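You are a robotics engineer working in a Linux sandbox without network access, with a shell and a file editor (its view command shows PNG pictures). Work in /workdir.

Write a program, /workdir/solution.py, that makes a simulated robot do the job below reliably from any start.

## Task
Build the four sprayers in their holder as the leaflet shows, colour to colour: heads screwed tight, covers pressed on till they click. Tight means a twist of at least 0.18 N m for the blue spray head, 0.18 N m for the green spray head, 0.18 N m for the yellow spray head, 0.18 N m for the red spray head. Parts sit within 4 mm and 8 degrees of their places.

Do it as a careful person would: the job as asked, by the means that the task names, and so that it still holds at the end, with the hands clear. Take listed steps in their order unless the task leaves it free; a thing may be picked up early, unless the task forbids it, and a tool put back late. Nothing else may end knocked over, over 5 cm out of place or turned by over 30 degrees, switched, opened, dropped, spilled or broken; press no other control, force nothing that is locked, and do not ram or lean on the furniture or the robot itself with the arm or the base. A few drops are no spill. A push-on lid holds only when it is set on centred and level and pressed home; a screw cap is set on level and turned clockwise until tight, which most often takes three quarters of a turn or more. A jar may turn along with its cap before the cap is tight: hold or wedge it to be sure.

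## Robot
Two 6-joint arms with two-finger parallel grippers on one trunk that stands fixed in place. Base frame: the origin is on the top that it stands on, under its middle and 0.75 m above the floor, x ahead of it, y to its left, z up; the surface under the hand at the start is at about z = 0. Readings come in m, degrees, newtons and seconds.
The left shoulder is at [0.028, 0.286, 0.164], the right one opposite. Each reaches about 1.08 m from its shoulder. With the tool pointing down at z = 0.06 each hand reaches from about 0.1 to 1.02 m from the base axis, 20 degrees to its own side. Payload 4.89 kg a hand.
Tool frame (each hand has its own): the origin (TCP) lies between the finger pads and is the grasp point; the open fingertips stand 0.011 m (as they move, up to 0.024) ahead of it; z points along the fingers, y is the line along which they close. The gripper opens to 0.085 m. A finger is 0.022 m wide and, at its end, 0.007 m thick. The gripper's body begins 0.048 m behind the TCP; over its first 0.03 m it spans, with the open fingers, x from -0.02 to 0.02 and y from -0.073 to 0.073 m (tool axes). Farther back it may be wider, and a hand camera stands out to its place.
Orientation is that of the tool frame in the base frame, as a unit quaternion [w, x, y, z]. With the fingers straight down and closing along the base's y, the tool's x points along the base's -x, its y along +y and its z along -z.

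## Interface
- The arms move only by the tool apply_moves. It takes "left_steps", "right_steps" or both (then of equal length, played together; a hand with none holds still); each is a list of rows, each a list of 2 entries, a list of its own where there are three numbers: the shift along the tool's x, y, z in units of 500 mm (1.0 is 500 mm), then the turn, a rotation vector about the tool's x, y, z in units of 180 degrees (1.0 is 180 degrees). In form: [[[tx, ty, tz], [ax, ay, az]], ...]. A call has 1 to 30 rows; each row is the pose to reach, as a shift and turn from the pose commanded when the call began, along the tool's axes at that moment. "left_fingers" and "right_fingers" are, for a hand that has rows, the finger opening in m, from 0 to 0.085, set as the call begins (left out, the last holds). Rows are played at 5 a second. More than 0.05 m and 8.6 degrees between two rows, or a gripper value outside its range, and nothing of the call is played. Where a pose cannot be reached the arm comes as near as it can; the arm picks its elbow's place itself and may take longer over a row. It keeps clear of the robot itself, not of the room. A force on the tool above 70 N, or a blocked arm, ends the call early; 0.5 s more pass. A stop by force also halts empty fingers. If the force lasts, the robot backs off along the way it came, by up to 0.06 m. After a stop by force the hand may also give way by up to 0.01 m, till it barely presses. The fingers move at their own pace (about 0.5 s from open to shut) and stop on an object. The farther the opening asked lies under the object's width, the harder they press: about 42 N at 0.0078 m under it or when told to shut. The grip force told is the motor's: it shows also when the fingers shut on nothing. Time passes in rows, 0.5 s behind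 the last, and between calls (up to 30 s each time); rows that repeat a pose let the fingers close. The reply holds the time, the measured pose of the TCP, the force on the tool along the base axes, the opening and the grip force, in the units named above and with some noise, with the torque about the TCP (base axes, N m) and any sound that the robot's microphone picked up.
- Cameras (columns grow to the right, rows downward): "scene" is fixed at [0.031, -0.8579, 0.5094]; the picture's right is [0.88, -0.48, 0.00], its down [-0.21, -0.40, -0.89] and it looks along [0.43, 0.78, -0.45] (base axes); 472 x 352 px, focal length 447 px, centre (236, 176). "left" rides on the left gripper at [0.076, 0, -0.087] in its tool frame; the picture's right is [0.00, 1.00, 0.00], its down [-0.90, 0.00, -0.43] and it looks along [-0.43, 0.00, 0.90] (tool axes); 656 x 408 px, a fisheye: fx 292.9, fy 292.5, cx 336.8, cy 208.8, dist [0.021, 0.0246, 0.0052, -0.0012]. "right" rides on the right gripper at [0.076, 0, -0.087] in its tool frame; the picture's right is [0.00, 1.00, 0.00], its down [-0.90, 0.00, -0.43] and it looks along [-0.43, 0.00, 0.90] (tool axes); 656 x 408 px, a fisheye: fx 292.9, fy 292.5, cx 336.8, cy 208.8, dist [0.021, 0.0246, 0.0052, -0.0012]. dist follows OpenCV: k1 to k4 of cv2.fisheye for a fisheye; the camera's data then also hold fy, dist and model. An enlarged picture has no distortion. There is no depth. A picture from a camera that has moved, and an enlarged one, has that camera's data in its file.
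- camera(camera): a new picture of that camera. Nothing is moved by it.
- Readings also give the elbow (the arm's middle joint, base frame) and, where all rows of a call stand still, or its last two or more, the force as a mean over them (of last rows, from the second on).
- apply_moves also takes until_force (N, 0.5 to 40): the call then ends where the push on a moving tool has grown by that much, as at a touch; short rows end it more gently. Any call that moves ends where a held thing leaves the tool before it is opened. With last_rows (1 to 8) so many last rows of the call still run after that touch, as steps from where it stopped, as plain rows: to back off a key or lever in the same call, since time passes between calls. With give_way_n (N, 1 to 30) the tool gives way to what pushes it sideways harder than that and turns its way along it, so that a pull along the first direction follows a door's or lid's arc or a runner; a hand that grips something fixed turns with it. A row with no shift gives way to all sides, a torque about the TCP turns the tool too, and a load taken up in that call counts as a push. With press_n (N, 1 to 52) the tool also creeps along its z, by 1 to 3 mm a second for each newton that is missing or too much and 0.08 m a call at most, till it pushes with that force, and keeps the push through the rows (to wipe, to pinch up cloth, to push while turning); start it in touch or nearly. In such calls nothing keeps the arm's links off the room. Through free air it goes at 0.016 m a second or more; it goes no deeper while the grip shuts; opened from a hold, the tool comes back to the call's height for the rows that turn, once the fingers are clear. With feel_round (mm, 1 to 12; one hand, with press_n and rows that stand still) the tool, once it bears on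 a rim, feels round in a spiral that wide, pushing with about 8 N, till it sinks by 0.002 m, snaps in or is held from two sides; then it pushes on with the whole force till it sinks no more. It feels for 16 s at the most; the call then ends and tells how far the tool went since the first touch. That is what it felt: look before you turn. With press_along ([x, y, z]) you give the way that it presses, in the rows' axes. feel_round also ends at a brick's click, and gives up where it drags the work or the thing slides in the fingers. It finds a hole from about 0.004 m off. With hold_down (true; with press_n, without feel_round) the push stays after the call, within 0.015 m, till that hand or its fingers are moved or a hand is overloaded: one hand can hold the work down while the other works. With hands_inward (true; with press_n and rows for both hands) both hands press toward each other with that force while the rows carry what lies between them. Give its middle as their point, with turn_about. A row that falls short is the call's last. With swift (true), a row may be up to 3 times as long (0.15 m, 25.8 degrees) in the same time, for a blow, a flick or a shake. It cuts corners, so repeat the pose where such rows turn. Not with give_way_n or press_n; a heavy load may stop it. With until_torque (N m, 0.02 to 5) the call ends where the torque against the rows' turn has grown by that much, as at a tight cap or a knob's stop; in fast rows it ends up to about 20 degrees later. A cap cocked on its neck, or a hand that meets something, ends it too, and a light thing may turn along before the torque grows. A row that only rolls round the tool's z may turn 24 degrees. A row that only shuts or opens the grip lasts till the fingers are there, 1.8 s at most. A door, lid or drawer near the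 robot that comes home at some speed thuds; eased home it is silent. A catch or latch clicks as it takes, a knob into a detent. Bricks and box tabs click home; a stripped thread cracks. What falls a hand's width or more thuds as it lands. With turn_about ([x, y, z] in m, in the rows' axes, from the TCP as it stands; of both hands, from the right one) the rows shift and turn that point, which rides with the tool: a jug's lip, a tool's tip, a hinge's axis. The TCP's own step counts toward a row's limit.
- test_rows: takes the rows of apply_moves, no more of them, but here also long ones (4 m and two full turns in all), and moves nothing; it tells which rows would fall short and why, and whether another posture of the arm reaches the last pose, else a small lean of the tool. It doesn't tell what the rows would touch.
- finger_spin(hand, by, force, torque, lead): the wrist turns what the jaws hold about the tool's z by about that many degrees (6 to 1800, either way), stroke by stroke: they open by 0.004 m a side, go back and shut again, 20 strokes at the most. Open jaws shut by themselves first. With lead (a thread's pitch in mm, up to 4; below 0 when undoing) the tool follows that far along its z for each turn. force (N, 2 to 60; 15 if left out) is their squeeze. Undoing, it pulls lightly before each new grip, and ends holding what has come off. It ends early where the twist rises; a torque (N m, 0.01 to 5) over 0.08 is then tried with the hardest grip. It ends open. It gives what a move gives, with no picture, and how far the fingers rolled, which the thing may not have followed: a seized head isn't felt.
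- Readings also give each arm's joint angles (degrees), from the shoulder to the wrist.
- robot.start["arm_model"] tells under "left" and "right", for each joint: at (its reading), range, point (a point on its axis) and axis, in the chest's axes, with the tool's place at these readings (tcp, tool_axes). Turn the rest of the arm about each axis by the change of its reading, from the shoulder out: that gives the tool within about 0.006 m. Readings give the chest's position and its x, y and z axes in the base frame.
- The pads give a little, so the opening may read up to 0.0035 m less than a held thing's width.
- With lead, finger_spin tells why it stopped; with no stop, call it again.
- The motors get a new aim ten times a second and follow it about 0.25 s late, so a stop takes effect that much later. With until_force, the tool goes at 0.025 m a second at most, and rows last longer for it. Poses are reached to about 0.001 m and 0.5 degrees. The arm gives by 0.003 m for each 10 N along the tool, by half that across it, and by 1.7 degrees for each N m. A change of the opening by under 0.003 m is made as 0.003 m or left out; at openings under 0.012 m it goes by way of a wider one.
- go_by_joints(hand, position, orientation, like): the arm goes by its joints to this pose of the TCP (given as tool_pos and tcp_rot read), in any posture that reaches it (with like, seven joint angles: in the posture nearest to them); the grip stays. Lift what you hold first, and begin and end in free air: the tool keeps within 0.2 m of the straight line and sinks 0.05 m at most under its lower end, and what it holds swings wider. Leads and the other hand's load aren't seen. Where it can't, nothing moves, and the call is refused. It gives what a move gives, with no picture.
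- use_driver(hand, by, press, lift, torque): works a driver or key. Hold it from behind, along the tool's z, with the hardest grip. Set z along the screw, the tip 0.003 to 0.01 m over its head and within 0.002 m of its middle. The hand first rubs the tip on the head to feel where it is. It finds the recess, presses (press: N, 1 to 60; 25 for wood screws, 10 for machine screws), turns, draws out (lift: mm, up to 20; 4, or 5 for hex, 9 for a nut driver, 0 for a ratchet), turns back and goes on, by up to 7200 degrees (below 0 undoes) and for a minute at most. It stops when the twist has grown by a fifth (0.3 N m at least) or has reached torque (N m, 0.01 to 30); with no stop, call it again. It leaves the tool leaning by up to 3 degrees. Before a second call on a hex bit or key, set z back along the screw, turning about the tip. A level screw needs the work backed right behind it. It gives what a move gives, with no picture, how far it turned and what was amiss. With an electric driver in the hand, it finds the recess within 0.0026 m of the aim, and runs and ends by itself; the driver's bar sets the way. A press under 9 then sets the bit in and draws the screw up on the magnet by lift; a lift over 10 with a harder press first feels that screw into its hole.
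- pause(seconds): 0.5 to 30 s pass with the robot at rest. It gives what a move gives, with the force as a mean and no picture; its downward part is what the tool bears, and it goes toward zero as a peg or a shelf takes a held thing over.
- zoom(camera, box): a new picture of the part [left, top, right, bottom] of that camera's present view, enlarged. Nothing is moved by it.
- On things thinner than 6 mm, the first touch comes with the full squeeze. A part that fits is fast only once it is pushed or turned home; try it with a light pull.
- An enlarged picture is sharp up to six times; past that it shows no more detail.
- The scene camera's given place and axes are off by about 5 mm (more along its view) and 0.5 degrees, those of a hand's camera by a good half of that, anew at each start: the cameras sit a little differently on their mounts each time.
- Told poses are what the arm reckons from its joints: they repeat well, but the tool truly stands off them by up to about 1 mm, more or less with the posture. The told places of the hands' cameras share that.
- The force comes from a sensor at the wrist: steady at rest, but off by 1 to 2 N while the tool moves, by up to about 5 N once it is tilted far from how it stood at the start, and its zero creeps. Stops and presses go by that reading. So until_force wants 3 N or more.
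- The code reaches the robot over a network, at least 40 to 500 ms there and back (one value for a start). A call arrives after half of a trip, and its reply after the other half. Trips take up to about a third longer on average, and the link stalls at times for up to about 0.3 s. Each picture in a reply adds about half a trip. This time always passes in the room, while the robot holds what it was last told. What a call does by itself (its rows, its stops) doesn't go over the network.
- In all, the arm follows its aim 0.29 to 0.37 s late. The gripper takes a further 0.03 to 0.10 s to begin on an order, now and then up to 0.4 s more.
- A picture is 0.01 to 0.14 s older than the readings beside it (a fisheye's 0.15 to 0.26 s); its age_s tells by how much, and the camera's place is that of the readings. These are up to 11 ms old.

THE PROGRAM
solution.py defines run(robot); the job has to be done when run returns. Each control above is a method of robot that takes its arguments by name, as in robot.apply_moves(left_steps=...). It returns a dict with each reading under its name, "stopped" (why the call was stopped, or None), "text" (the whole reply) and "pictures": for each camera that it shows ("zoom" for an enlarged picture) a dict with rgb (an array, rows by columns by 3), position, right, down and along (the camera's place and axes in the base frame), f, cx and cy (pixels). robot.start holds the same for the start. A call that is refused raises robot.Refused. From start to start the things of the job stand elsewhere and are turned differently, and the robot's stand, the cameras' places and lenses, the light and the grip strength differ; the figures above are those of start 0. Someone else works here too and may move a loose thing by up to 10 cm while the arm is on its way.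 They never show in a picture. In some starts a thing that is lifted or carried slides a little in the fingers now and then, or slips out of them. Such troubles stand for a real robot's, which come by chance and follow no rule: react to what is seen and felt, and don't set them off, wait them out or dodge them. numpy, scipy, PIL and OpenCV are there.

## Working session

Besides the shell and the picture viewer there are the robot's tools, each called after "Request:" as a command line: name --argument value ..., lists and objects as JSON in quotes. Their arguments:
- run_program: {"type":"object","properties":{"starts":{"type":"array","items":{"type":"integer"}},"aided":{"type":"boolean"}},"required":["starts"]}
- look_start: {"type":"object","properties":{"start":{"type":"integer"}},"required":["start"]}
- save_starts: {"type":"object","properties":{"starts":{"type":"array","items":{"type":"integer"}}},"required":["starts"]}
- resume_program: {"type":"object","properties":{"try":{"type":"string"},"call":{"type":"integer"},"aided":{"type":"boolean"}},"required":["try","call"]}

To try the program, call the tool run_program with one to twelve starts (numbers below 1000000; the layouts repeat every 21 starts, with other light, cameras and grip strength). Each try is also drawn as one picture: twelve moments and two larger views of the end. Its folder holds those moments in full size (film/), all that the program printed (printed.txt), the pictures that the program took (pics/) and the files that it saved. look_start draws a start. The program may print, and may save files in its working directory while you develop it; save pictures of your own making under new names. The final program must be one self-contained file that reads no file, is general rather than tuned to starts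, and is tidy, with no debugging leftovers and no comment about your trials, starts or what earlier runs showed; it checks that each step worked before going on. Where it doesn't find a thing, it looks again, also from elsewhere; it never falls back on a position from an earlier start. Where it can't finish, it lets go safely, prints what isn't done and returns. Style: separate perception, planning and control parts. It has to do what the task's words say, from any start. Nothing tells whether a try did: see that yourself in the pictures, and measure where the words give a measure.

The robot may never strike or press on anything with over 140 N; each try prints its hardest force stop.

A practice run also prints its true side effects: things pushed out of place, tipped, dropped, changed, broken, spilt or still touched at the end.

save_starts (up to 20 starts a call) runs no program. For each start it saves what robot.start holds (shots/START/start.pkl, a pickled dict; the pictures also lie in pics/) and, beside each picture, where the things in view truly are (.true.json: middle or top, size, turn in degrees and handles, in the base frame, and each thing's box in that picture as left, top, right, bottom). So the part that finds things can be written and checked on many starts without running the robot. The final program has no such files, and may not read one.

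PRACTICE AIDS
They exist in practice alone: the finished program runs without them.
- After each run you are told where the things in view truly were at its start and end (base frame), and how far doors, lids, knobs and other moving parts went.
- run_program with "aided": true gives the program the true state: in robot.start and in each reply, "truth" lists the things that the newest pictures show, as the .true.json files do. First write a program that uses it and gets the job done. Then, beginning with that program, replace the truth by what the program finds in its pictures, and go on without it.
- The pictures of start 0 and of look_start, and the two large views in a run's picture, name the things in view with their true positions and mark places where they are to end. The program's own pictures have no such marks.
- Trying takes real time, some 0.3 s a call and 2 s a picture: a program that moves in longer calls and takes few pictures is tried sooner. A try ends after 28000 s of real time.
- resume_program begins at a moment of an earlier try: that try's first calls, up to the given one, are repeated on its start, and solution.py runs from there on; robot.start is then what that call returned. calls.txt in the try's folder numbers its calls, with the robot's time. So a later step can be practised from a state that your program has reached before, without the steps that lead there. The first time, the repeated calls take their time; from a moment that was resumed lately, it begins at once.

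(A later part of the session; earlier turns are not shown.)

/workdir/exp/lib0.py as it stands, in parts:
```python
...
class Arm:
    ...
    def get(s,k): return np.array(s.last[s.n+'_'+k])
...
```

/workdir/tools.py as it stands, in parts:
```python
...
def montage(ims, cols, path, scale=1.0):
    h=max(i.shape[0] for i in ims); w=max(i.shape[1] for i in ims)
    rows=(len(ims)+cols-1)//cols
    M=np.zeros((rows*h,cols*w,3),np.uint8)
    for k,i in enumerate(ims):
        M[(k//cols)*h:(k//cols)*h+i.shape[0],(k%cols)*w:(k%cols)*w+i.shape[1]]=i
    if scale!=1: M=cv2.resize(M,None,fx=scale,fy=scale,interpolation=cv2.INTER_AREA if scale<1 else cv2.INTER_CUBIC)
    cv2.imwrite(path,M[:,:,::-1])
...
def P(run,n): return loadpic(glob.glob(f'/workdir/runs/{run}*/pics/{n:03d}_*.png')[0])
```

View /workdir/tmp/a.png

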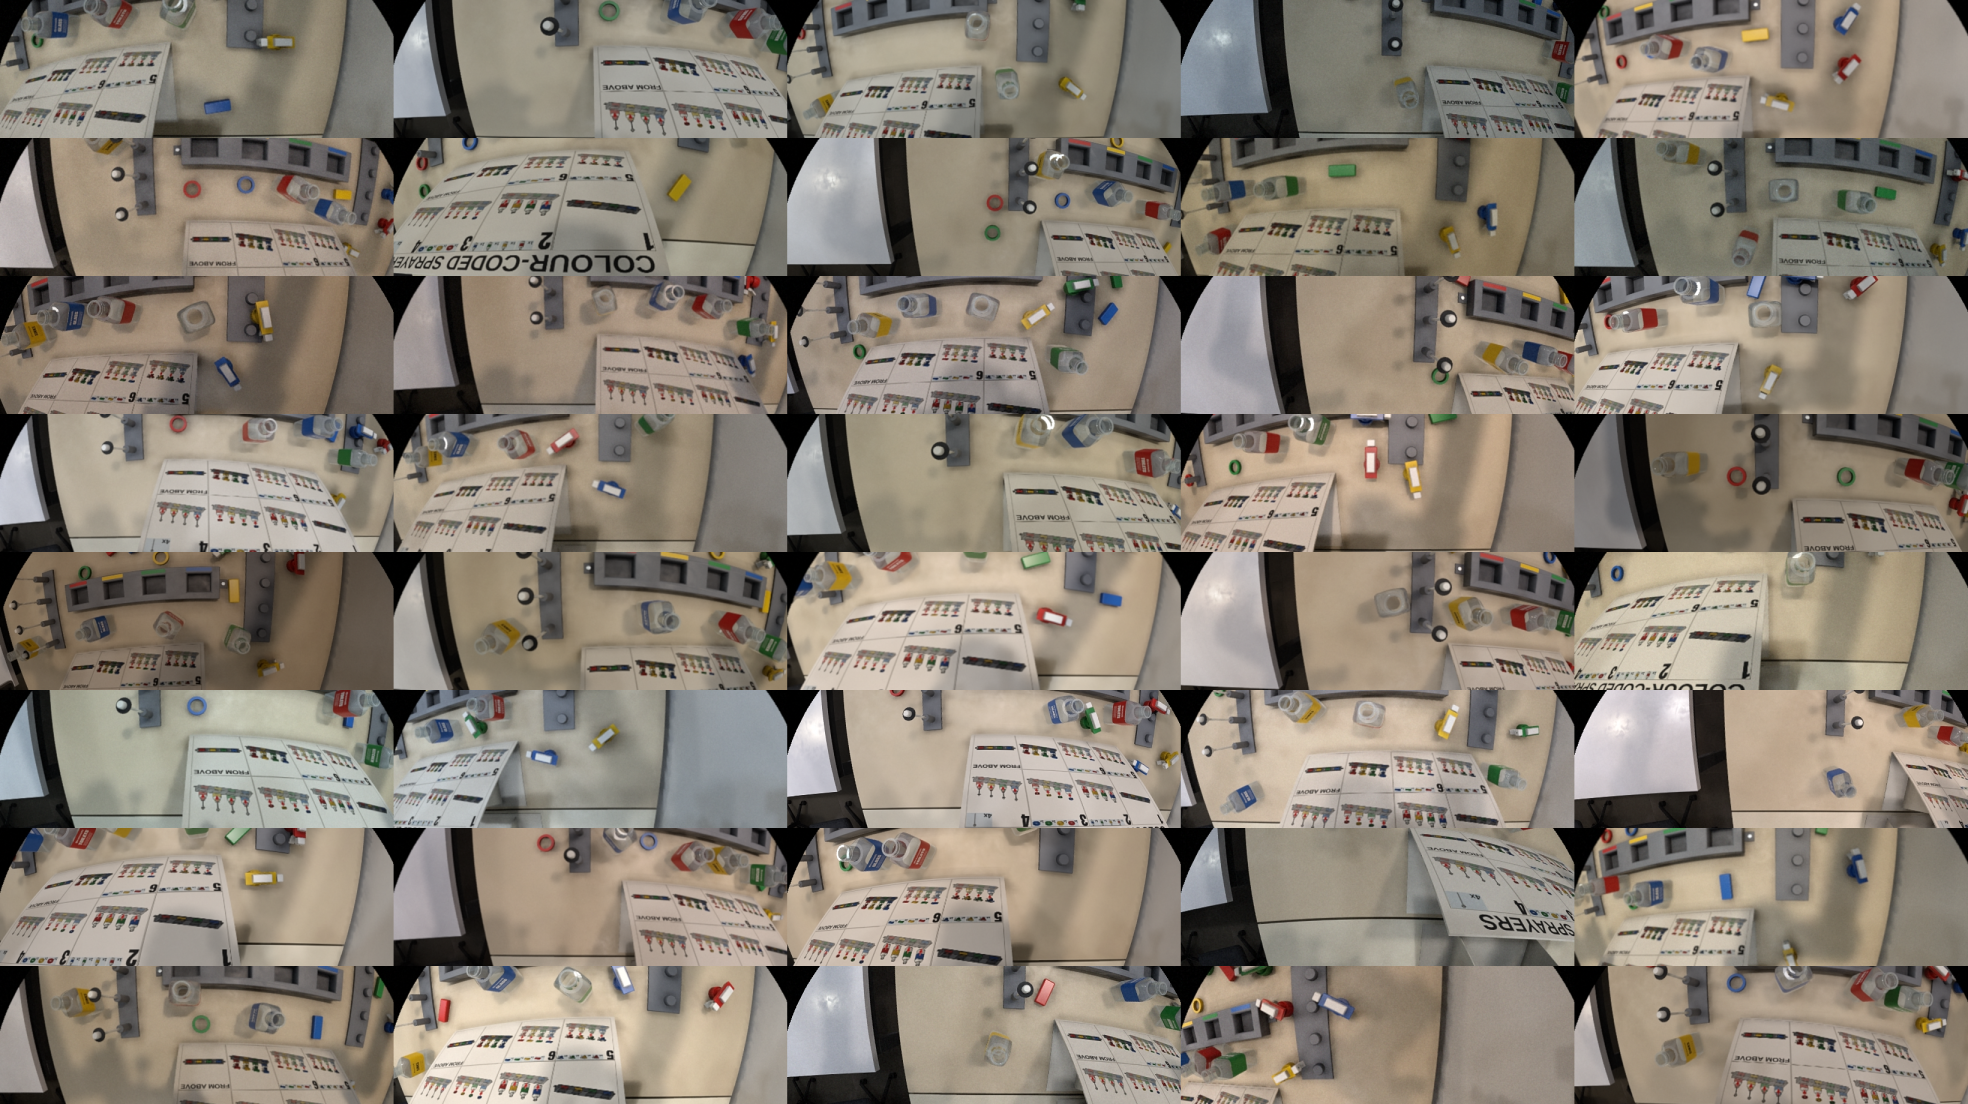

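```bash
mkdir -p /workdir/src; cd /workdir/src; cat > a_geometry.py <<'E'
"""Builds four colour-coded sprayers in their holder.

The file has four parts: models (what the things and the robot look like),
perception (what the pictures show), planning (where the arms may go) and
control (what the arms do). Lengths are in metres, angles in degrees unless a
name says otherwise, and a pose is a 4 x 4 matrix in the robot's base frame.
"""
import itertools
from functools import lru_cache

import cv2
import numpy as np
from scipy.spatial import ConvexHull
from scipy.spatial.transform import Rotation

cv2.setNumThreads(1)

MM = 0.001
X, Y, Z = np.eye(3)


def unit(v):
    return v / np.maximum(np.linalg.norm(v, axis=-1, keepdims=True), 1e-12)


def shift(x=0.0, y=0.0, z=0.0):
    pose = np.eye(4)
    pose[:3, 3] = x, y, z
    return pose


def turn(axis, degrees):
    pose = np.eye(4)
    pose[:3, :3] = Rotation.from_rotvec(np.asarray(axis, float) * degrees, degrees=True).as_matrix()
    return pose


def inverse(pose):
    back = np.eye(4)
    back[:3, :3] = pose[:3, :3].T
    back[:3, 3] = -pose[:3, :3].T @ pose[:3, 3]
    return back


def carry(pose, points):
    return np.asarray(points) @ pose[:3, :3].T + pose[:3, 3]


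def rotation_vector(pose):
    return Rotation.from_matrix(pose[:3, :3]).as_rotvec(degrees=True)


def angle_between(a, b):
    return float(np.degrees(np.arccos(np.clip(unit(a) @ unit(b), -1, 1))))


def heading(pose):
    return float(np.degrees(np.arctan2(pose[1, 0], pose[0, 0])))


def wrapped(degrees, period=360):
    return (degrees + period / 2) % period - period / 2


def nudged(pose, step):
    """The pose after a shift (step[:3]) and a turn in radians (step[3:]) in its own axes."""
    return pose @ shift(*step[:3]) @ turn(step[3:], np.degrees(1))


def between(a, b, share):
    """The pose a share of the way along the straight move from a to b."""
    step = inverse(a) @ b
    return a @ shift(*step[:3, 3] * share) @ turn(rotation_vector(step), share)


def separation(a, b):
    """Distance and angle between two poses."""
    step = inverse(a) @ b
    return float(np.linalg.norm(step[:3, 3])), float(np.linalg.norm(rotation_vector(step)))
E
cat > b_shapes.py <<'E'


# ======================================================================
# Models
# ======================================================================

COLOURS = ("blue", "green", "yellow", "red")
OWN, WHITE, BLACK, GREY, CLEAR = "own colour", "white", "black", "grey", "clear"


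def slab(x, y, z, bevel=0.0):
    """Corner points of a box with the given extents in mm and bevelled edges."""
    low, high = np.array([x, y, z], float).T
    signs = np.array(list(itertools.product((-1, 1), repeat=3)))
    inner = (low + high) / 2 + signs * ((high - low) / 2 - bevel)
    return np.concatenate([inner + signs * axis * bevel for axis in (X, Y, Z)]) * MM


def spindle(*profile, at=(0, 0), sides=32):
    """Points of a round body from (radius, height) pairs in mm."""
    a = np.linspace(0, 2 * np.pi, sides, endpoint=False)
    return np.concatenate([np.c_[at[0] + r * np.cos(a), at[1] + r * np.sin(a), np.full(sides, z)]
                           for r, z in profile]) * MM


def rounded(length, width, radius, z):
    """Points of an upright prism with rounded corners, in mm."""
    a = np.radians([90 * k + step for k in range(4) for step in np.linspace(0, 90, 6)])
    centres = np.repeat([[1, 1], [-1, 1], [-1, -1], [1, -1]], 6, axis=0) * [length / 2 - radius, width / 2 - radius]
    outline = centres + radius * np.c_[np.cos(a), np.sin(a)]
    return np.concatenate([np.c_[outline, np.full(len(a), height)] for height in z]) * MM


class Hull:
    """The planes and edges of the convex hull of some points."""

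    def __init__(self, points):
        hull = ConvexHull(points)
        self.corners = points[hull.vertices]
        self.planes = np.unique(hull.equations.round(6), axis=0)
        edges = [(*np.delete(hull.simplices[face], k), face, other)
                 for face, others in enumerate(hull.neighbors) for k, other in enumerate(others)
                 if face < other and hull.equations[face, :3] @ hull.equations[other, :3] < 0.99999]
        start, end, face, other = np.array(edges).T
        self.edges = points[start], points[end], hull.equations[face, :3], hull.equations[other, :3]

    def span(self, origin, rays):
        """Where rays enter and leave the hull, and the plane through which they enter."""
        rate = rays @ self.planes[:, :3].T
        rate[np.abs(rate) < 1e-12] = 1e-12
        reach = -(self.planes[:, :3] @ origin + self.planes[:, 3]) / rate
        entries = np.where(rate < 0, reach, -np.inf)
        return entries.max(1), np.where(rate > 0, reach, np.inf).min(1), entries.argmax(1)


class Solid:
    """A convex body of one tone. It may have a convex hole, or be a sleeve without top and bottom."""

    def __init__(self, points, tone, hole=None, sleeve=False, corner=0.0):
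        self.hull, self.tone, self.sleeve = Hull(points), tone, sleeve
        self.hole = None if hole is None else Hull(hole)
        low, high = points.min(0), points.max(0)
        self.centre, self.half = (low + high) / 2, (high - low) / 2
        self.corner = min(corner * MM, *self.half[:2])

    def edges(self):
        start, end, one, other = self.hull.edges
        if self.sleeve:
            one, other = (np.where(np.abs(n[:, 2:]) > 0.9, 0, n) for n in (one, other))
        if self.hole is None:
            return start, end, one, other
        a, b, *normals = self.hole.edges
        rim = (np.abs(a[:, 2] - b[:, 2]) < 1e-6) & (np.abs(a[:, 2] - self.centre[2]) > self.half[2] - 1e-5)
        normals = [np.where(np.abs(n[:, 2:]) > 0.9, n, -n) for n in normals]
        return tuple(np.concatenate([outer, inner[rim]]) for outer, inner in zip((start, end, one, other), (a, b, *normals)))

    def depth(self, origin, rays):
        enter, leave, plane = self.hull.span(origin, rays)
        if self.hole is not None:
            hole_in, hole_out, _ = self.hole.span(origin, rays)
            enter = np.where((hole_in < enter + 1e-5) & (enter < hole_out), hole_out + 1e-5, enter)
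        hit = (enter < leave) & (enter > 0)
        if self.sleeve:
            hit &= np.abs(self.hull.planes[plane, 2]) < 0.9
        return np.where(hit, enter, np.inf)


class Shape:
    """A thing made of solids, with sample points along all its edges."""

    def __init__(self, *solids, spacing=1.5 * MM):
        self.solids = solids
        self.opaque = [solid for solid in solids if solid.tone != CLEAR]
        self.corners = np.concatenate([solid.hull.corners for solid in solids])
        self.centre = (self.corners.min(0) + self.corners.max(0)) / 2
        self.radius = np.linalg.norm(self.corners - self.centre, axis=1).max()
        self.tones = np.array([solid.tone for solid in self.opaque] + [""])
        samples = []
        for index, solid in enumerate(self.opaque):
            start, end, one, other = solid.edges()
            length = np.linalg.norm(end - start, axis=1)
            count = np.maximum(1, np.round(length / spacing)).astype(int)
            edge = np.repeat(np.arange(len(count)), count)
            share = np.concatenate([(np.arange(n) + 0.5) / n for n in count])[:, None]
            samples.append((start[edge] + share * (end - start)[edge], unit(end - start)[edge], one[edge],
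                            other[edge], (length / count)[edge], np.full(len(edge), index)))
        self.points, self.tangents, self.one, self.other, self.lengths, self.owners = map(np.concatenate, zip(*samples))

    def cast(self, origin, rays):
        """Depth of the first hit along each ray and the index of the solid that is hit (-1 for none)."""
        depths = np.array([solid.depth(origin, rays) for solid in self.opaque])
        depth = depths.min(0)
        return depth, np.where(np.isfinite(depth), depths.argmin(0), -1)
E
cat > d_vision.py <<'E'


# ======================================================================
# Perception
# ======================================================================

TABLE_TINT = np.array([0.10, 0.02, -0.12])
TONE_RAMPS = {"red": (0.20, 0.40), "green": (0.04, 0.20), "blue": (0.12, 0.30), "yellow": (0.30, 0.60),
              BLACK: (0.7, 1.3), GREY: (0.25, 0.55)}


def log_colour(rgb):
    return np.log(np.asarray(rgb, np.float32) + 12)


class Lens:
    """What is learnt about one hand camera: its true place on the mount and how it shows the table."""

    def __init__(self):
        self.correction = np.eye(4)
        self.table = None


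class View:
    """One picture with its camera."""

    def __init__(self, picture, lens, blockers=()):
        self.lens, self.blockers = lens, blockers
        self.rgb = np.asarray(picture["rgb"], np.uint8)
        self.focal = np.array([picture["f"], picture.get("fy", picture["f"])])
        self.middle = np.array([picture["cx"], picture["cy"]])
        self.distortion = picture["dist"] if picture.get("model") == "fisheye" else None
        self.told = shift(*picture["position"])
        self.told[:3, :3] = Rotation.from_matrix(np.array([picture[k] for k in ("right", "down", "along")]).T).as_matrix()
        self.maps = {}

    @property
    def pose(self):
        return self.told @ self.lens.correction

    def project(self, points):
        """Pixels at which points of the base frame show."""
        local = carry(inverse(self.pose), points)
        across, depth = local[..., :2], local[..., 2:]
        if self.distortion is None:
            return self.middle + self.focal * across / np.maximum(depth, 1e-4)
        radius = np.maximum(np.linalg.norm(across, axis=-1, keepdims=True), 1e-9)
        theta = np.arctan2(radius, depth)
        bent = theta * np.polyval([*self.distortion[::-1], 1], theta ** 2)
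        return self.middle + self.focal * across * bent / radius

    def rays(self, pixels):
        """Directions in the base frame along which pixels look."""
        across = (np.asarray(pixels, float) - self.middle) / self.focal
        depth = np.ones_like(across[..., :1])
        if self.distortion is not None:
            bent = theta = np.maximum(np.linalg.norm(across, axis=-1, keepdims=True), 1e-9)
            for _ in range(6):
                theta = bent / np.polyval([*self.distortion[::-1], 1], theta ** 2)
            across, depth = across * np.sin(theta) / bent, np.cos(theta)
        return unit(np.concatenate([across, depth], -1)) @ self.pose[:3, :3].T

    def on_level(self, pixels, height):
        """Points at the given height that pixels show."""
        rays, origin = self.rays(pixels), self.pose[:3, 3]
        return origin + rays * (height - origin[2]) / np.minimum(rays[..., 2:], -1e-3)

    def shows(self, pixels, margin=3):
        size = np.array(self.rgb.shape[1::-1])
        return np.all((pixels >= margin) & (pixels < size - 1 - margin), axis=-1)

    def strength(self, tone):
        """How strongly each pixel has a tone, judged against the table's colour."""
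        if tone not in self.maps:
            relative = log_colour(cv2.GaussianBlur(self.rgb, (0, 0), 0.6)) - self.lens.table
            r, g, b = np.moveaxis(relative + TABLE_TINT, -1, 0)
            if tone == "red":
                value = r - g - 0.4 * np.maximum(g - b, 0)
            elif tone == "green":
                value = g - np.maximum(r, b)
            elif tone == "blue":
                value = b - np.maximum(r, g)
            elif tone == "yellow":
                value = np.minimum(r, g) - b - 1.5 * np.maximum(np.abs(r - g - 0.15) - 0.17, 0)
            elif tone == BLACK:
                value = -relative.max(-1)
            else:
                value = np.minimum(b - r + 0.22, 0.3) * 2 - relative[..., 1] * 0.3
            self.maps[tone] = value.astype(np.float32)
        return self.maps[tone]

    def sample(self, tone, pixels):
        pixels = pixels.astype(np.float32)
        return cv2.remap(self.strength(tone), pixels[..., 0], pixels[..., 1], cv2.INTER_LINEAR,
                         borderMode=cv2.BORDER_REPLICATE)


def membership(tone, strength):
    low, high = TONE_RAMPS[tone]
    return np.clip((strength - low) / (high - low), 0, 1)


class Outline:
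    """The borders of a tone that a shape at a pose should show in a view."""

    def __init__(self, view, shape, pose, tone, others=(), most=220):
        self.view, self.tone = view, tone
        eye = carry(inverse(pose), view.pose[:3, 3])
        sight = shape.points - eye
        facing = [np.einsum("ij,ij->i", normal, sight) < 0 for normal in (shape.one, shape.other)]
        index = np.flatnonzero(facing[0] != facing[1])
        index = index[view.shows(view.project(carry(pose, shape.points[index])), 5)]
        if len(index) > most:
            run = np.cumsum(shape.lengths[index])
            index = index[np.unique(np.searchsorted(run, np.linspace(0, run[-1], most + 2)[1:-1]))]
        sight = sight[index]
        distance = np.linalg.norm(sight, axis=1)
        side = unit(np.cross(shape.tangents[index], sight))
        wanted = np.isin(shape.tones, (tone, OWN) if tone in COLOURS else (tone,))
        ends = [shape.cast(eye, unit(sight + sign * 0.5 * MM * side)) for sign in (-1, 1)]
        (depth_a, solid_a), (depth_b, solid_b) = ends
        own = shape.owners[index]
        keep = (wanted[solid_a] != wanted[solid_b]) & ((solid_a == own) | (solid_b == own))
        keep &= np.minimum(depth_a, depth_b) > distance - 6 * MM
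        side *= np.where(wanted[solid_a], 1, -1)[:, None]
        for other, other_pose in (*view.blockers, *others):
            keep[keep] = ~self._hidden(other, inverse(other_pose) @ pose, eye, shape.points[index][keep], side[keep])
        self.points, self.outward, self.distance = shape.points[index][keep], side[keep], distance[keep]
        self.tangents = shape.tangents[index][keep]

    @staticmethod
    def _hidden(other, relative, eye, points, side):
        eye = carry(relative, eye)
        hidden = np.zeros(len(points), bool)
        for offset in (-MM, MM):
            sight = carry(relative, points + offset * side) - eye
            near = np.linalg.norm(np.cross(other.centre - eye, unit(sight)), axis=1) < other.radius
            if near.any():
                hidden[near] |= other.cast(eye, unit(sight[near]))[0] < np.linalg.norm(sight[near], axis=1) + MM
        return hidden

    def match(self, pose, reach):
        """Looks across each border, up to reach, for the step in the picture. Sets found, target and normal."""
        view = self.view
        pixels = view.project(carry(pose, self.points))
        along = unit(view.project(carry(pose, self.points + 0.1 * MM * self.tangents)) - pixels)
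        outward = view.project(carry(pose, self.points + 0.1 * MM * self.outward)) - pixels
        self.normal = along[:, ::-1] * [1, -1]
        rate = np.einsum("ij,ij->i", self.normal, outward) / (0.1 * MM)
        self.normal *= np.where(rate < 0, -1, 1)[:, None]
        self.scale = np.maximum(np.abs(rate), 1.0)
        self.found, self.target = np.zeros(len(pixels), bool), pixels
        if not len(pixels):
            return self
        span = int(np.clip(reach * np.median(self.scale), 3, 90))
        offsets = np.arange(-span - 4, span + 5)
        line = pixels[:, None] + offsets[:, None] * self.normal[:, None]
        profile = sum(view.sample(self.tone, line + k * along[:, None]) for k in (-1, 0, 1)) / 3
        member = membership(self.tone, profile)
        count = 2 * span + 1
        step = sum(member[:, 4 - k:4 - k + count] - member[:, 4 + k:4 + k + count] for k in (1, 2, 3)) / 3
        best = (step * (1 - 0.5 * np.abs(offsets[4:-4]) / span)).argmax(1)
        rows = np.arange(len(best))
        window = profile[rows[:, None], best[:, None] + np.arange(9)]
        inner, outer = window[:, :3].max(1, keepdims=True), window[:, 7:].mean(1, keepdims=True)
        inner = np.minimum(inner, outer + 0.9)
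        share = np.clip((window - outer) / np.maximum(inner - outer, 1e-3), 0, 1)
        share[:, :2] = 1
        place = offsets[best] + np.clip(2 * share - 0.5, 0, 1).sum(1) - 0.5
        self.target = pixels + place[:, None] * self.normal
        self.found = (step[rows, best] > 0.3) & view.shows(self.target)
        return self

    def errors(self, pose):
        """How far each matched step lies outside its border, in m."""
        pixels = self.view.project(carry(pose, self.points))
        return np.einsum("ij,ij->i", self.normal, self.target - pixels) / self.scale

    def slopes(self, pose):
        """How the borders move outward with a step of the pose (see nudged)."""
        pixels = self.view.project(carry(pose, self.points))
        moved = self.view.project(carry(pose, self.points + 1e-5 * np.eye(3)[:, None])) - pixels
        linear = np.einsum("kij,ij->ik", moved, self.normal) / (1e-5 * self.scale[:, None])
        return np.c_[linear, np.cross(self.points, linear)]


def tukey(errors, width):
    return np.clip(1 - (errors / width) ** 2, 0, 1) ** 2
E
cd /workdir; cat > dev.py <<'E'
import glob,os,json,pickle,sys,time
for _f in sorted(glob.glob('/workdir/src/*.py')): exec(compile(open(_f).read(),_f,'exec'))
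from tools import montage,loadpic,P,plane_view
np.set_printoptions(precision=4,suppress=True,linewidth=200)
def table_of(rgb):
    l=log_colour(rgb).reshape(-1,3);d=l[:,0]-l[:,2];k=(l[:,1]>np.percentile(l[:,1],45))&(d<0.6)
    k&=d>np.percentile(d[k],40)
    return np.median(l[k],0)
def draw(view,outs,pose,scale=1,im=None):
    im=cv2.resize(view.rgb,None,fx=scale,fy=scale,interpolation=cv2.INTER_CUBIC) if im is None else im
    for o in outs:
        px=view.project(carry(pose,o.points))
        for p,t,f in zip(px,o.target,o.found):
            c=lambda a:tuple(((a+0.5)*scale*16-8).astype(int).tolist())
            cv2.circle(im,c(p),16,(255,0,255) if f else (255,255,255),-1,cv2.LINE_AA,4)
            if f: cv2.line(im,c(p),c(t),(0,255,255),1,cv2.LINE_AA,4)
    return im
E
cat > m_holder.py <<'E'
from dev import *
from scipy.optimize import least_squares
lens=Lens()
ids=[3,5,6,8,9,10,13,14,15,17,18,19,22,23,24,26,27,28,31,32,33,35,36,37,40,41,42,44,45,46,49,50,51]
views=[View(P('007',n),lens) for n in ids];lens.table=table_of(views[1].rgb);print(np.exp(lens.table)-12)
def holder(a):
    pitch,L,y0,y1,top,H,W,LL=a
    s=[Solid(slab((-LL,LL),(-W,W),(0,H),0.5),GREY)]
    for k,c in enumerate(COLOURS):
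        x=(k-1.5)*pitch
        s.append(Solid(slab((x-L/2,x+L/2),(y0,y1),(top-0.3,top)),c))
    return Shape(*s)
a=np.array([110,60,-37,-28,40.4,40,39,213.])
T=shift(0.347,-0.021,0)@turn(Z,-90)
for it,reach in enumerate([8,6,4,2,1.5,1,1]):
    sh=holder(a)
    outs=[[Outline(v,sh,T,c).match(T,reach*MM) for c in COLOURS] for v in views]
    def pts(o,k,d):
        p=o.points.copy();x=(k-1.5)*a[0]*MM
        p[:,0]=(p[:,0]-x)*(a[1]+d[1])/a[1]+x+(k-1.5)*d[0]*MM
        m=(a[2]+a[3])/2*MM;p[:,1]=(p[:,1]-m)*(1+d[2]/(a[3]-a[2]))+m
        p[:,2]+=d[3]*MM;return p
    C0=lens.correction.copy()
    def res(x,per=False):
        lens.correction=nudged(C0,x[:6]*MM);Tt=nudged(T,np.r_[x[6:8],0,0,0,x[8]]*MM)
        r=[]
        for os_ in outs:
            rr=[]
            for k,o in enumerate(os_):
                px=o.view.project(carry(Tt,pts(o,k,x[9:])))
                rr.append((np.einsum('ij,ij->i',o.normal,o.target-px)/o.scale)[o.found]/MM)
            r.append(np.concatenate(rr))
        return r if per else np.concatenate(r)
    s=least_squares(res,np.zeros(13),loss='soft_l1',f_scale=reach/4);x=s.x;r=res(x,True)
    T=nudged(T,np.r_[x[6:8],0,0,0,x[8]]*MM);a[0]+=x[9];a[1]+=x[10];a[2]-=x[11]/2;a[3]+=x[11]/2;a[4]+=x[12];a[5]=a[4]-0.4
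    print(it,a,T[:3,3],heading(T),lens.correction[:3,3]/MM,rotation_vector(lens.correction),np.median(np.abs(s.fun)))
for n,rr,os_ in zip(ids,r,outs):
    J=np.concatenate([o.slopes(T)[o.found] for o in os_])[:,:2];d=np.linalg.lstsq(J,rr,rcond=None)[0]
    print(n,len(rr),np.median(np.abs(rr)).round(3),d.round(2),np.median(np.abs(rr-J@d)).round(3))
pickle.dump((lens.correction,T),open('tmp/cal18.pkl','wb'))
ims=[]
for i in (1,4,13,31,25,10):
    v=views[i];o=Outline(v,sh,T,GREY).match(T,2*MM);ims.append(draw(v,outs[i]+[o],T))
montage(ims,3,'tmp/a.png')
E
python3 m_holder.py
```

```text
[165. 152. 132.]
0 [109.3616  59.8291 -37.0602 -27.9398  39.0367  38.6367  39.     213.    ] [ 0.3453 -0.0206  0.    ] -89.89226682621914 [ 2.4617 -1.1536  4.3268] [ 0.3591 -0.0925 -0.4741] 0.19871115202365439
1 [109.2889  59.7826 -37.0583 -27.9417  39.0651  38.6651  39.     213.    ] [ 0.3453 -0.0206  0.    ] -89.89391278941861 [ 2.4969 -1.2651  4.5102] [ 0.3422 -0.0934 -0.4759] 0.17889004405249206
2 [109.2747  59.7808 -37.0579 -27.9421  39.038   38.638   39.     213.    ] [ 0.3454 -0.0206  0.    ] -89.87928267227278 [ 2.465  -1.2765  4.6221] [ 0.3421 -0.0892 -0.4911] 0.1768134633839123
3 [109.2573  59.7796 -37.0584 -27.9416  38.9925  38.5925  39.     213.    ] [ 0.3454 -0.0206  0.    ] -89.87479070298681 [ 2.4435 -1.2731  4.7469] [ 0.3458 -0.086  -0.4969] 0.17450776475382426
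4 [109.2444  59.777  -37.059  -27.941   38.9764  38.5764  39.     213.    ] [ 0.3454 -0.0206  0.    ] -89.87614629247226 [ 2.4449 -1.2731  4.815 ] [ 0.3474 -0.0859 -0.4958] 0.16937337588804638
5 [109.2294  59.7762 -37.0605 -27.9395  38.957   38.557   39.     213.    ] [ 0.3454 -0.0205  0.    ] -89.87488015625104 [ 2.4481 -1.2703  4.8895] [ 0.3497 -0.0857 -0.4975] 0.16376250182803903
6 [109.1841  59.7407 -37.0591 -27.9409  38.9562  38.5562  39.     213.    ] [ 0.3454 -0.0205  0.    ] -89.88307973831722 [ 2.4548 -1.2771  5.0733] [ 0.3487 -0.0868 -0.4898] 0.161322954912334
3 77 0.826 [-0.18 -0.86] 0.085
5 77 0.03 [-0.15  0.01] 0.024
6 75 0.088 [-0.04  0.09] 0.035
8 74 0.199 [-0.14 -0.22] 0.18
9 74 0.051 [ 0.12 -0.05] 0.042
10 70 0.142 [0.14 0.03] 0.132
13 78 0.207 [-0.03  0.22] 0.122
14 77 0.106 [-0.15 -0.13] 0.076
15 77 0.423 [-0.3  -0.42] 0.047
17 78 0.373 [0.61 0.33] 0.189
18 80 0.075 [0.28 0.09] 0.086
19 78 0.031 [-0.15  0.04] 0.045
22 69 0.118 [-0.43  0.03] 0.108
23 62 0.046 [-0.08  0.02] 0.036
24 78 0.091 [-0.07 -0.09] 0.054
26 74 0.256 [0.32 0.22] 0.185
27 73 0.134 [ 0.12 -0.09] 0.096
28 75 0.215 [ 0.05 -0.28] 0.096
31 77 0.157 [ 1.09 -0.1 ] 0.112
32 81 0.151 [0.34 0.13] 0.104
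33 83 0.082 [0.45 0.09] 0.08
35 74 0.161 [-0.43 -0.07] 0.17
36 79 0.083 [-0.46  0.07] 0.08
37 77 0.082 [0.02 0.04] 0.104
40 78 0.264 [-0.19  0.22] 0.093
41 80 0.404 [0.33 0.41] 0.057
42 74 0.301 [0.2 0.3] 0.06
44 78 0.282 [-0.39 -0.26] 0.163
45 85 0.143 [ 0.2  -0.15] 0.071
46 78 0.211 [ 0.18 -0.19] 0.093
49 60 0.414 [ 0.05 -0.5 ] 0.189
50 79 0.176 [-0.44  0.2 ] 0.101
51 58 0.226 [0.06 0.16] 0.223
```

View /workdir/tmp/a.png

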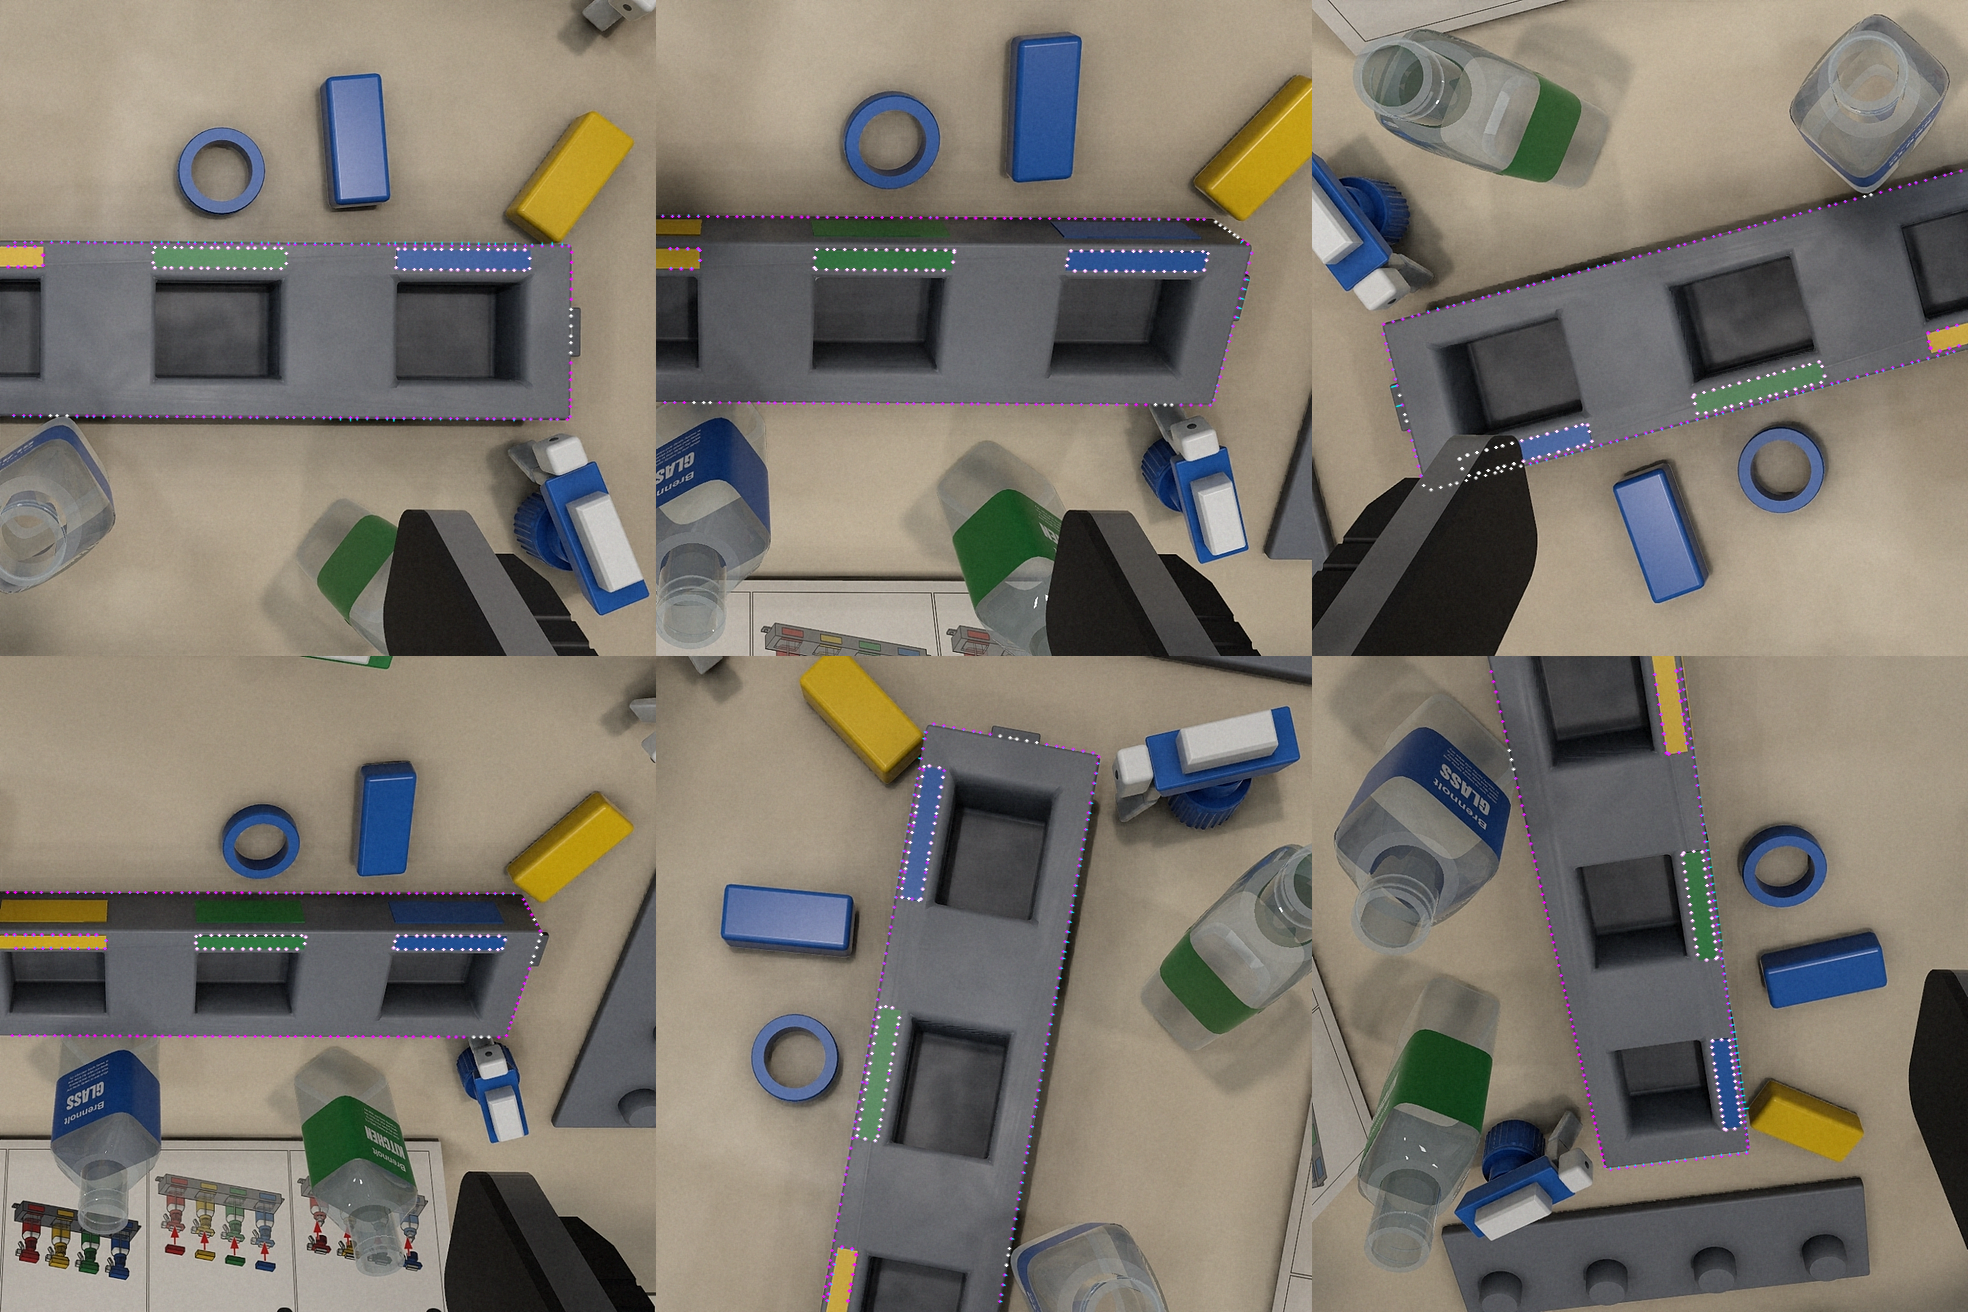

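```bash
cd /workdir; ls -la . src exp runs tmp; wc -l src/*.py *.py
```

```text
.:
total 60
drwxr-xr-x  9 agent agent 4096 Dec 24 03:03 .
drwxr-xr-x 22 root  root  4096 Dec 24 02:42 ..
-rw-r--r--  1 agent agent  911 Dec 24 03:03 dev.py
drwxr-xr-x  2 agent agent 4096 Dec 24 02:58 exp
-rw-r--r--  1 agent agent 1129 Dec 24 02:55 kin0.py
-rw-r--r--  1 agent agent 2220 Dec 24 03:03 m_holder.py
drwxr-xr-x  2 agent agent 4096 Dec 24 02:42 pics
drwxr-xr-x 10 agent agent 4096 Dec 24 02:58 runs
drwxr-xr-x 22 agent agent 4096 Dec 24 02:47 shots
-rw-r--r--  1 agent agent 5193 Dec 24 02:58 solution.py
drwxr-xr-x  2 agent agent 4096 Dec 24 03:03 src
drwxr-xr-x  3 agent agent 4096 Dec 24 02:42 start0
drwxr-xr-x  2 agent agent 4096 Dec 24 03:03 tmp
-rw-r--r--  1 agent agent 2554 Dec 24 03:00 tools.py

exp:
total 32
drwxr-xr-x 2 agent agent 4096 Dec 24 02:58 .
drwxr-xr-x 9 agent agent 4096 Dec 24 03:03 ..
-rw-r--r-- 1 agent agent 1076 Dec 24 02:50 e1.py
-rw-r--r-- 1 agent agent  953 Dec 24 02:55 e2.py
-rw-r--r-- 1 agent agent  445 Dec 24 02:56 e3.py
-rw-r--r-- 1 agent agent  888 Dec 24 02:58 e4.py
-rw-r--r-- 1 agent agent 4305 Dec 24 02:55 lib0.py

runs:
total 40
drwxr-xr-x 10 agent agent 4096 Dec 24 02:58 .
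drwxr-xr-x  9 agent agent 4096 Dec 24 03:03 ..
drwxr-xr-x  3 agent agent 4096 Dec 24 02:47 002_start1
drwxr-xr-x  4 agent agent 4096 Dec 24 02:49 003_start9
drwxr-xr-x  4 agent agent 4096 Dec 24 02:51 004_start9
drwxr-xr-x  4 agent agent 4096 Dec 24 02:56 005_start17
drwxr-xr-x  4 agent agent 4096 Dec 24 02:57 006_start15
drwxr-xr-x  4 agent agent 4096 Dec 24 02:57 006_start18
drwxr-xr-x  4 agent agent 4096 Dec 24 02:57 006_start4
drwxr-xr-x  4 agent agent 4096 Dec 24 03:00 007_start18

src:
total 32
drwxr-xr-x 2 agent agent 4096 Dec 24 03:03 .
drwxr-xr-x 9 agent agent 4096 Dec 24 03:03 ..
-rw-r--r-- 1 agent agent 2125 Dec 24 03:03 a_geometry.py
-rw-r--r-- 1 agent agent 5711 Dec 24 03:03 b_shapes.py
-rw-r--r-- 1 agent agent 9097 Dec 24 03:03 d_vision.py

tmp:
total 8124
drwxr-xr-x 2 agent agent    4096 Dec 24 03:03 .
drwxr-xr-x 9 agent agent    4096 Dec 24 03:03 ..
-rw-r--r-- 1 agent agent 4018126 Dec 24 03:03 a.png
-rw-r--r-- 1 agent agent 1207511 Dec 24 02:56 b.png
-rw-r--r-- 1 agent agent 3058789 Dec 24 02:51 c.png
-rw-r--r-- 1 agent agent     440 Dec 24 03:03 cal18.pkl
-rw-r--r-- 1 agent agent   17100 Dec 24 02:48 truth.txt
   79 src/a_geometry.py
  113 src/b_shapes.py
  188 src/d_vision.py
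   17 dev.py
   14 kin0.py
   44 m_holder.py
   87 solution.py
   43 tools.py
  585 total
```

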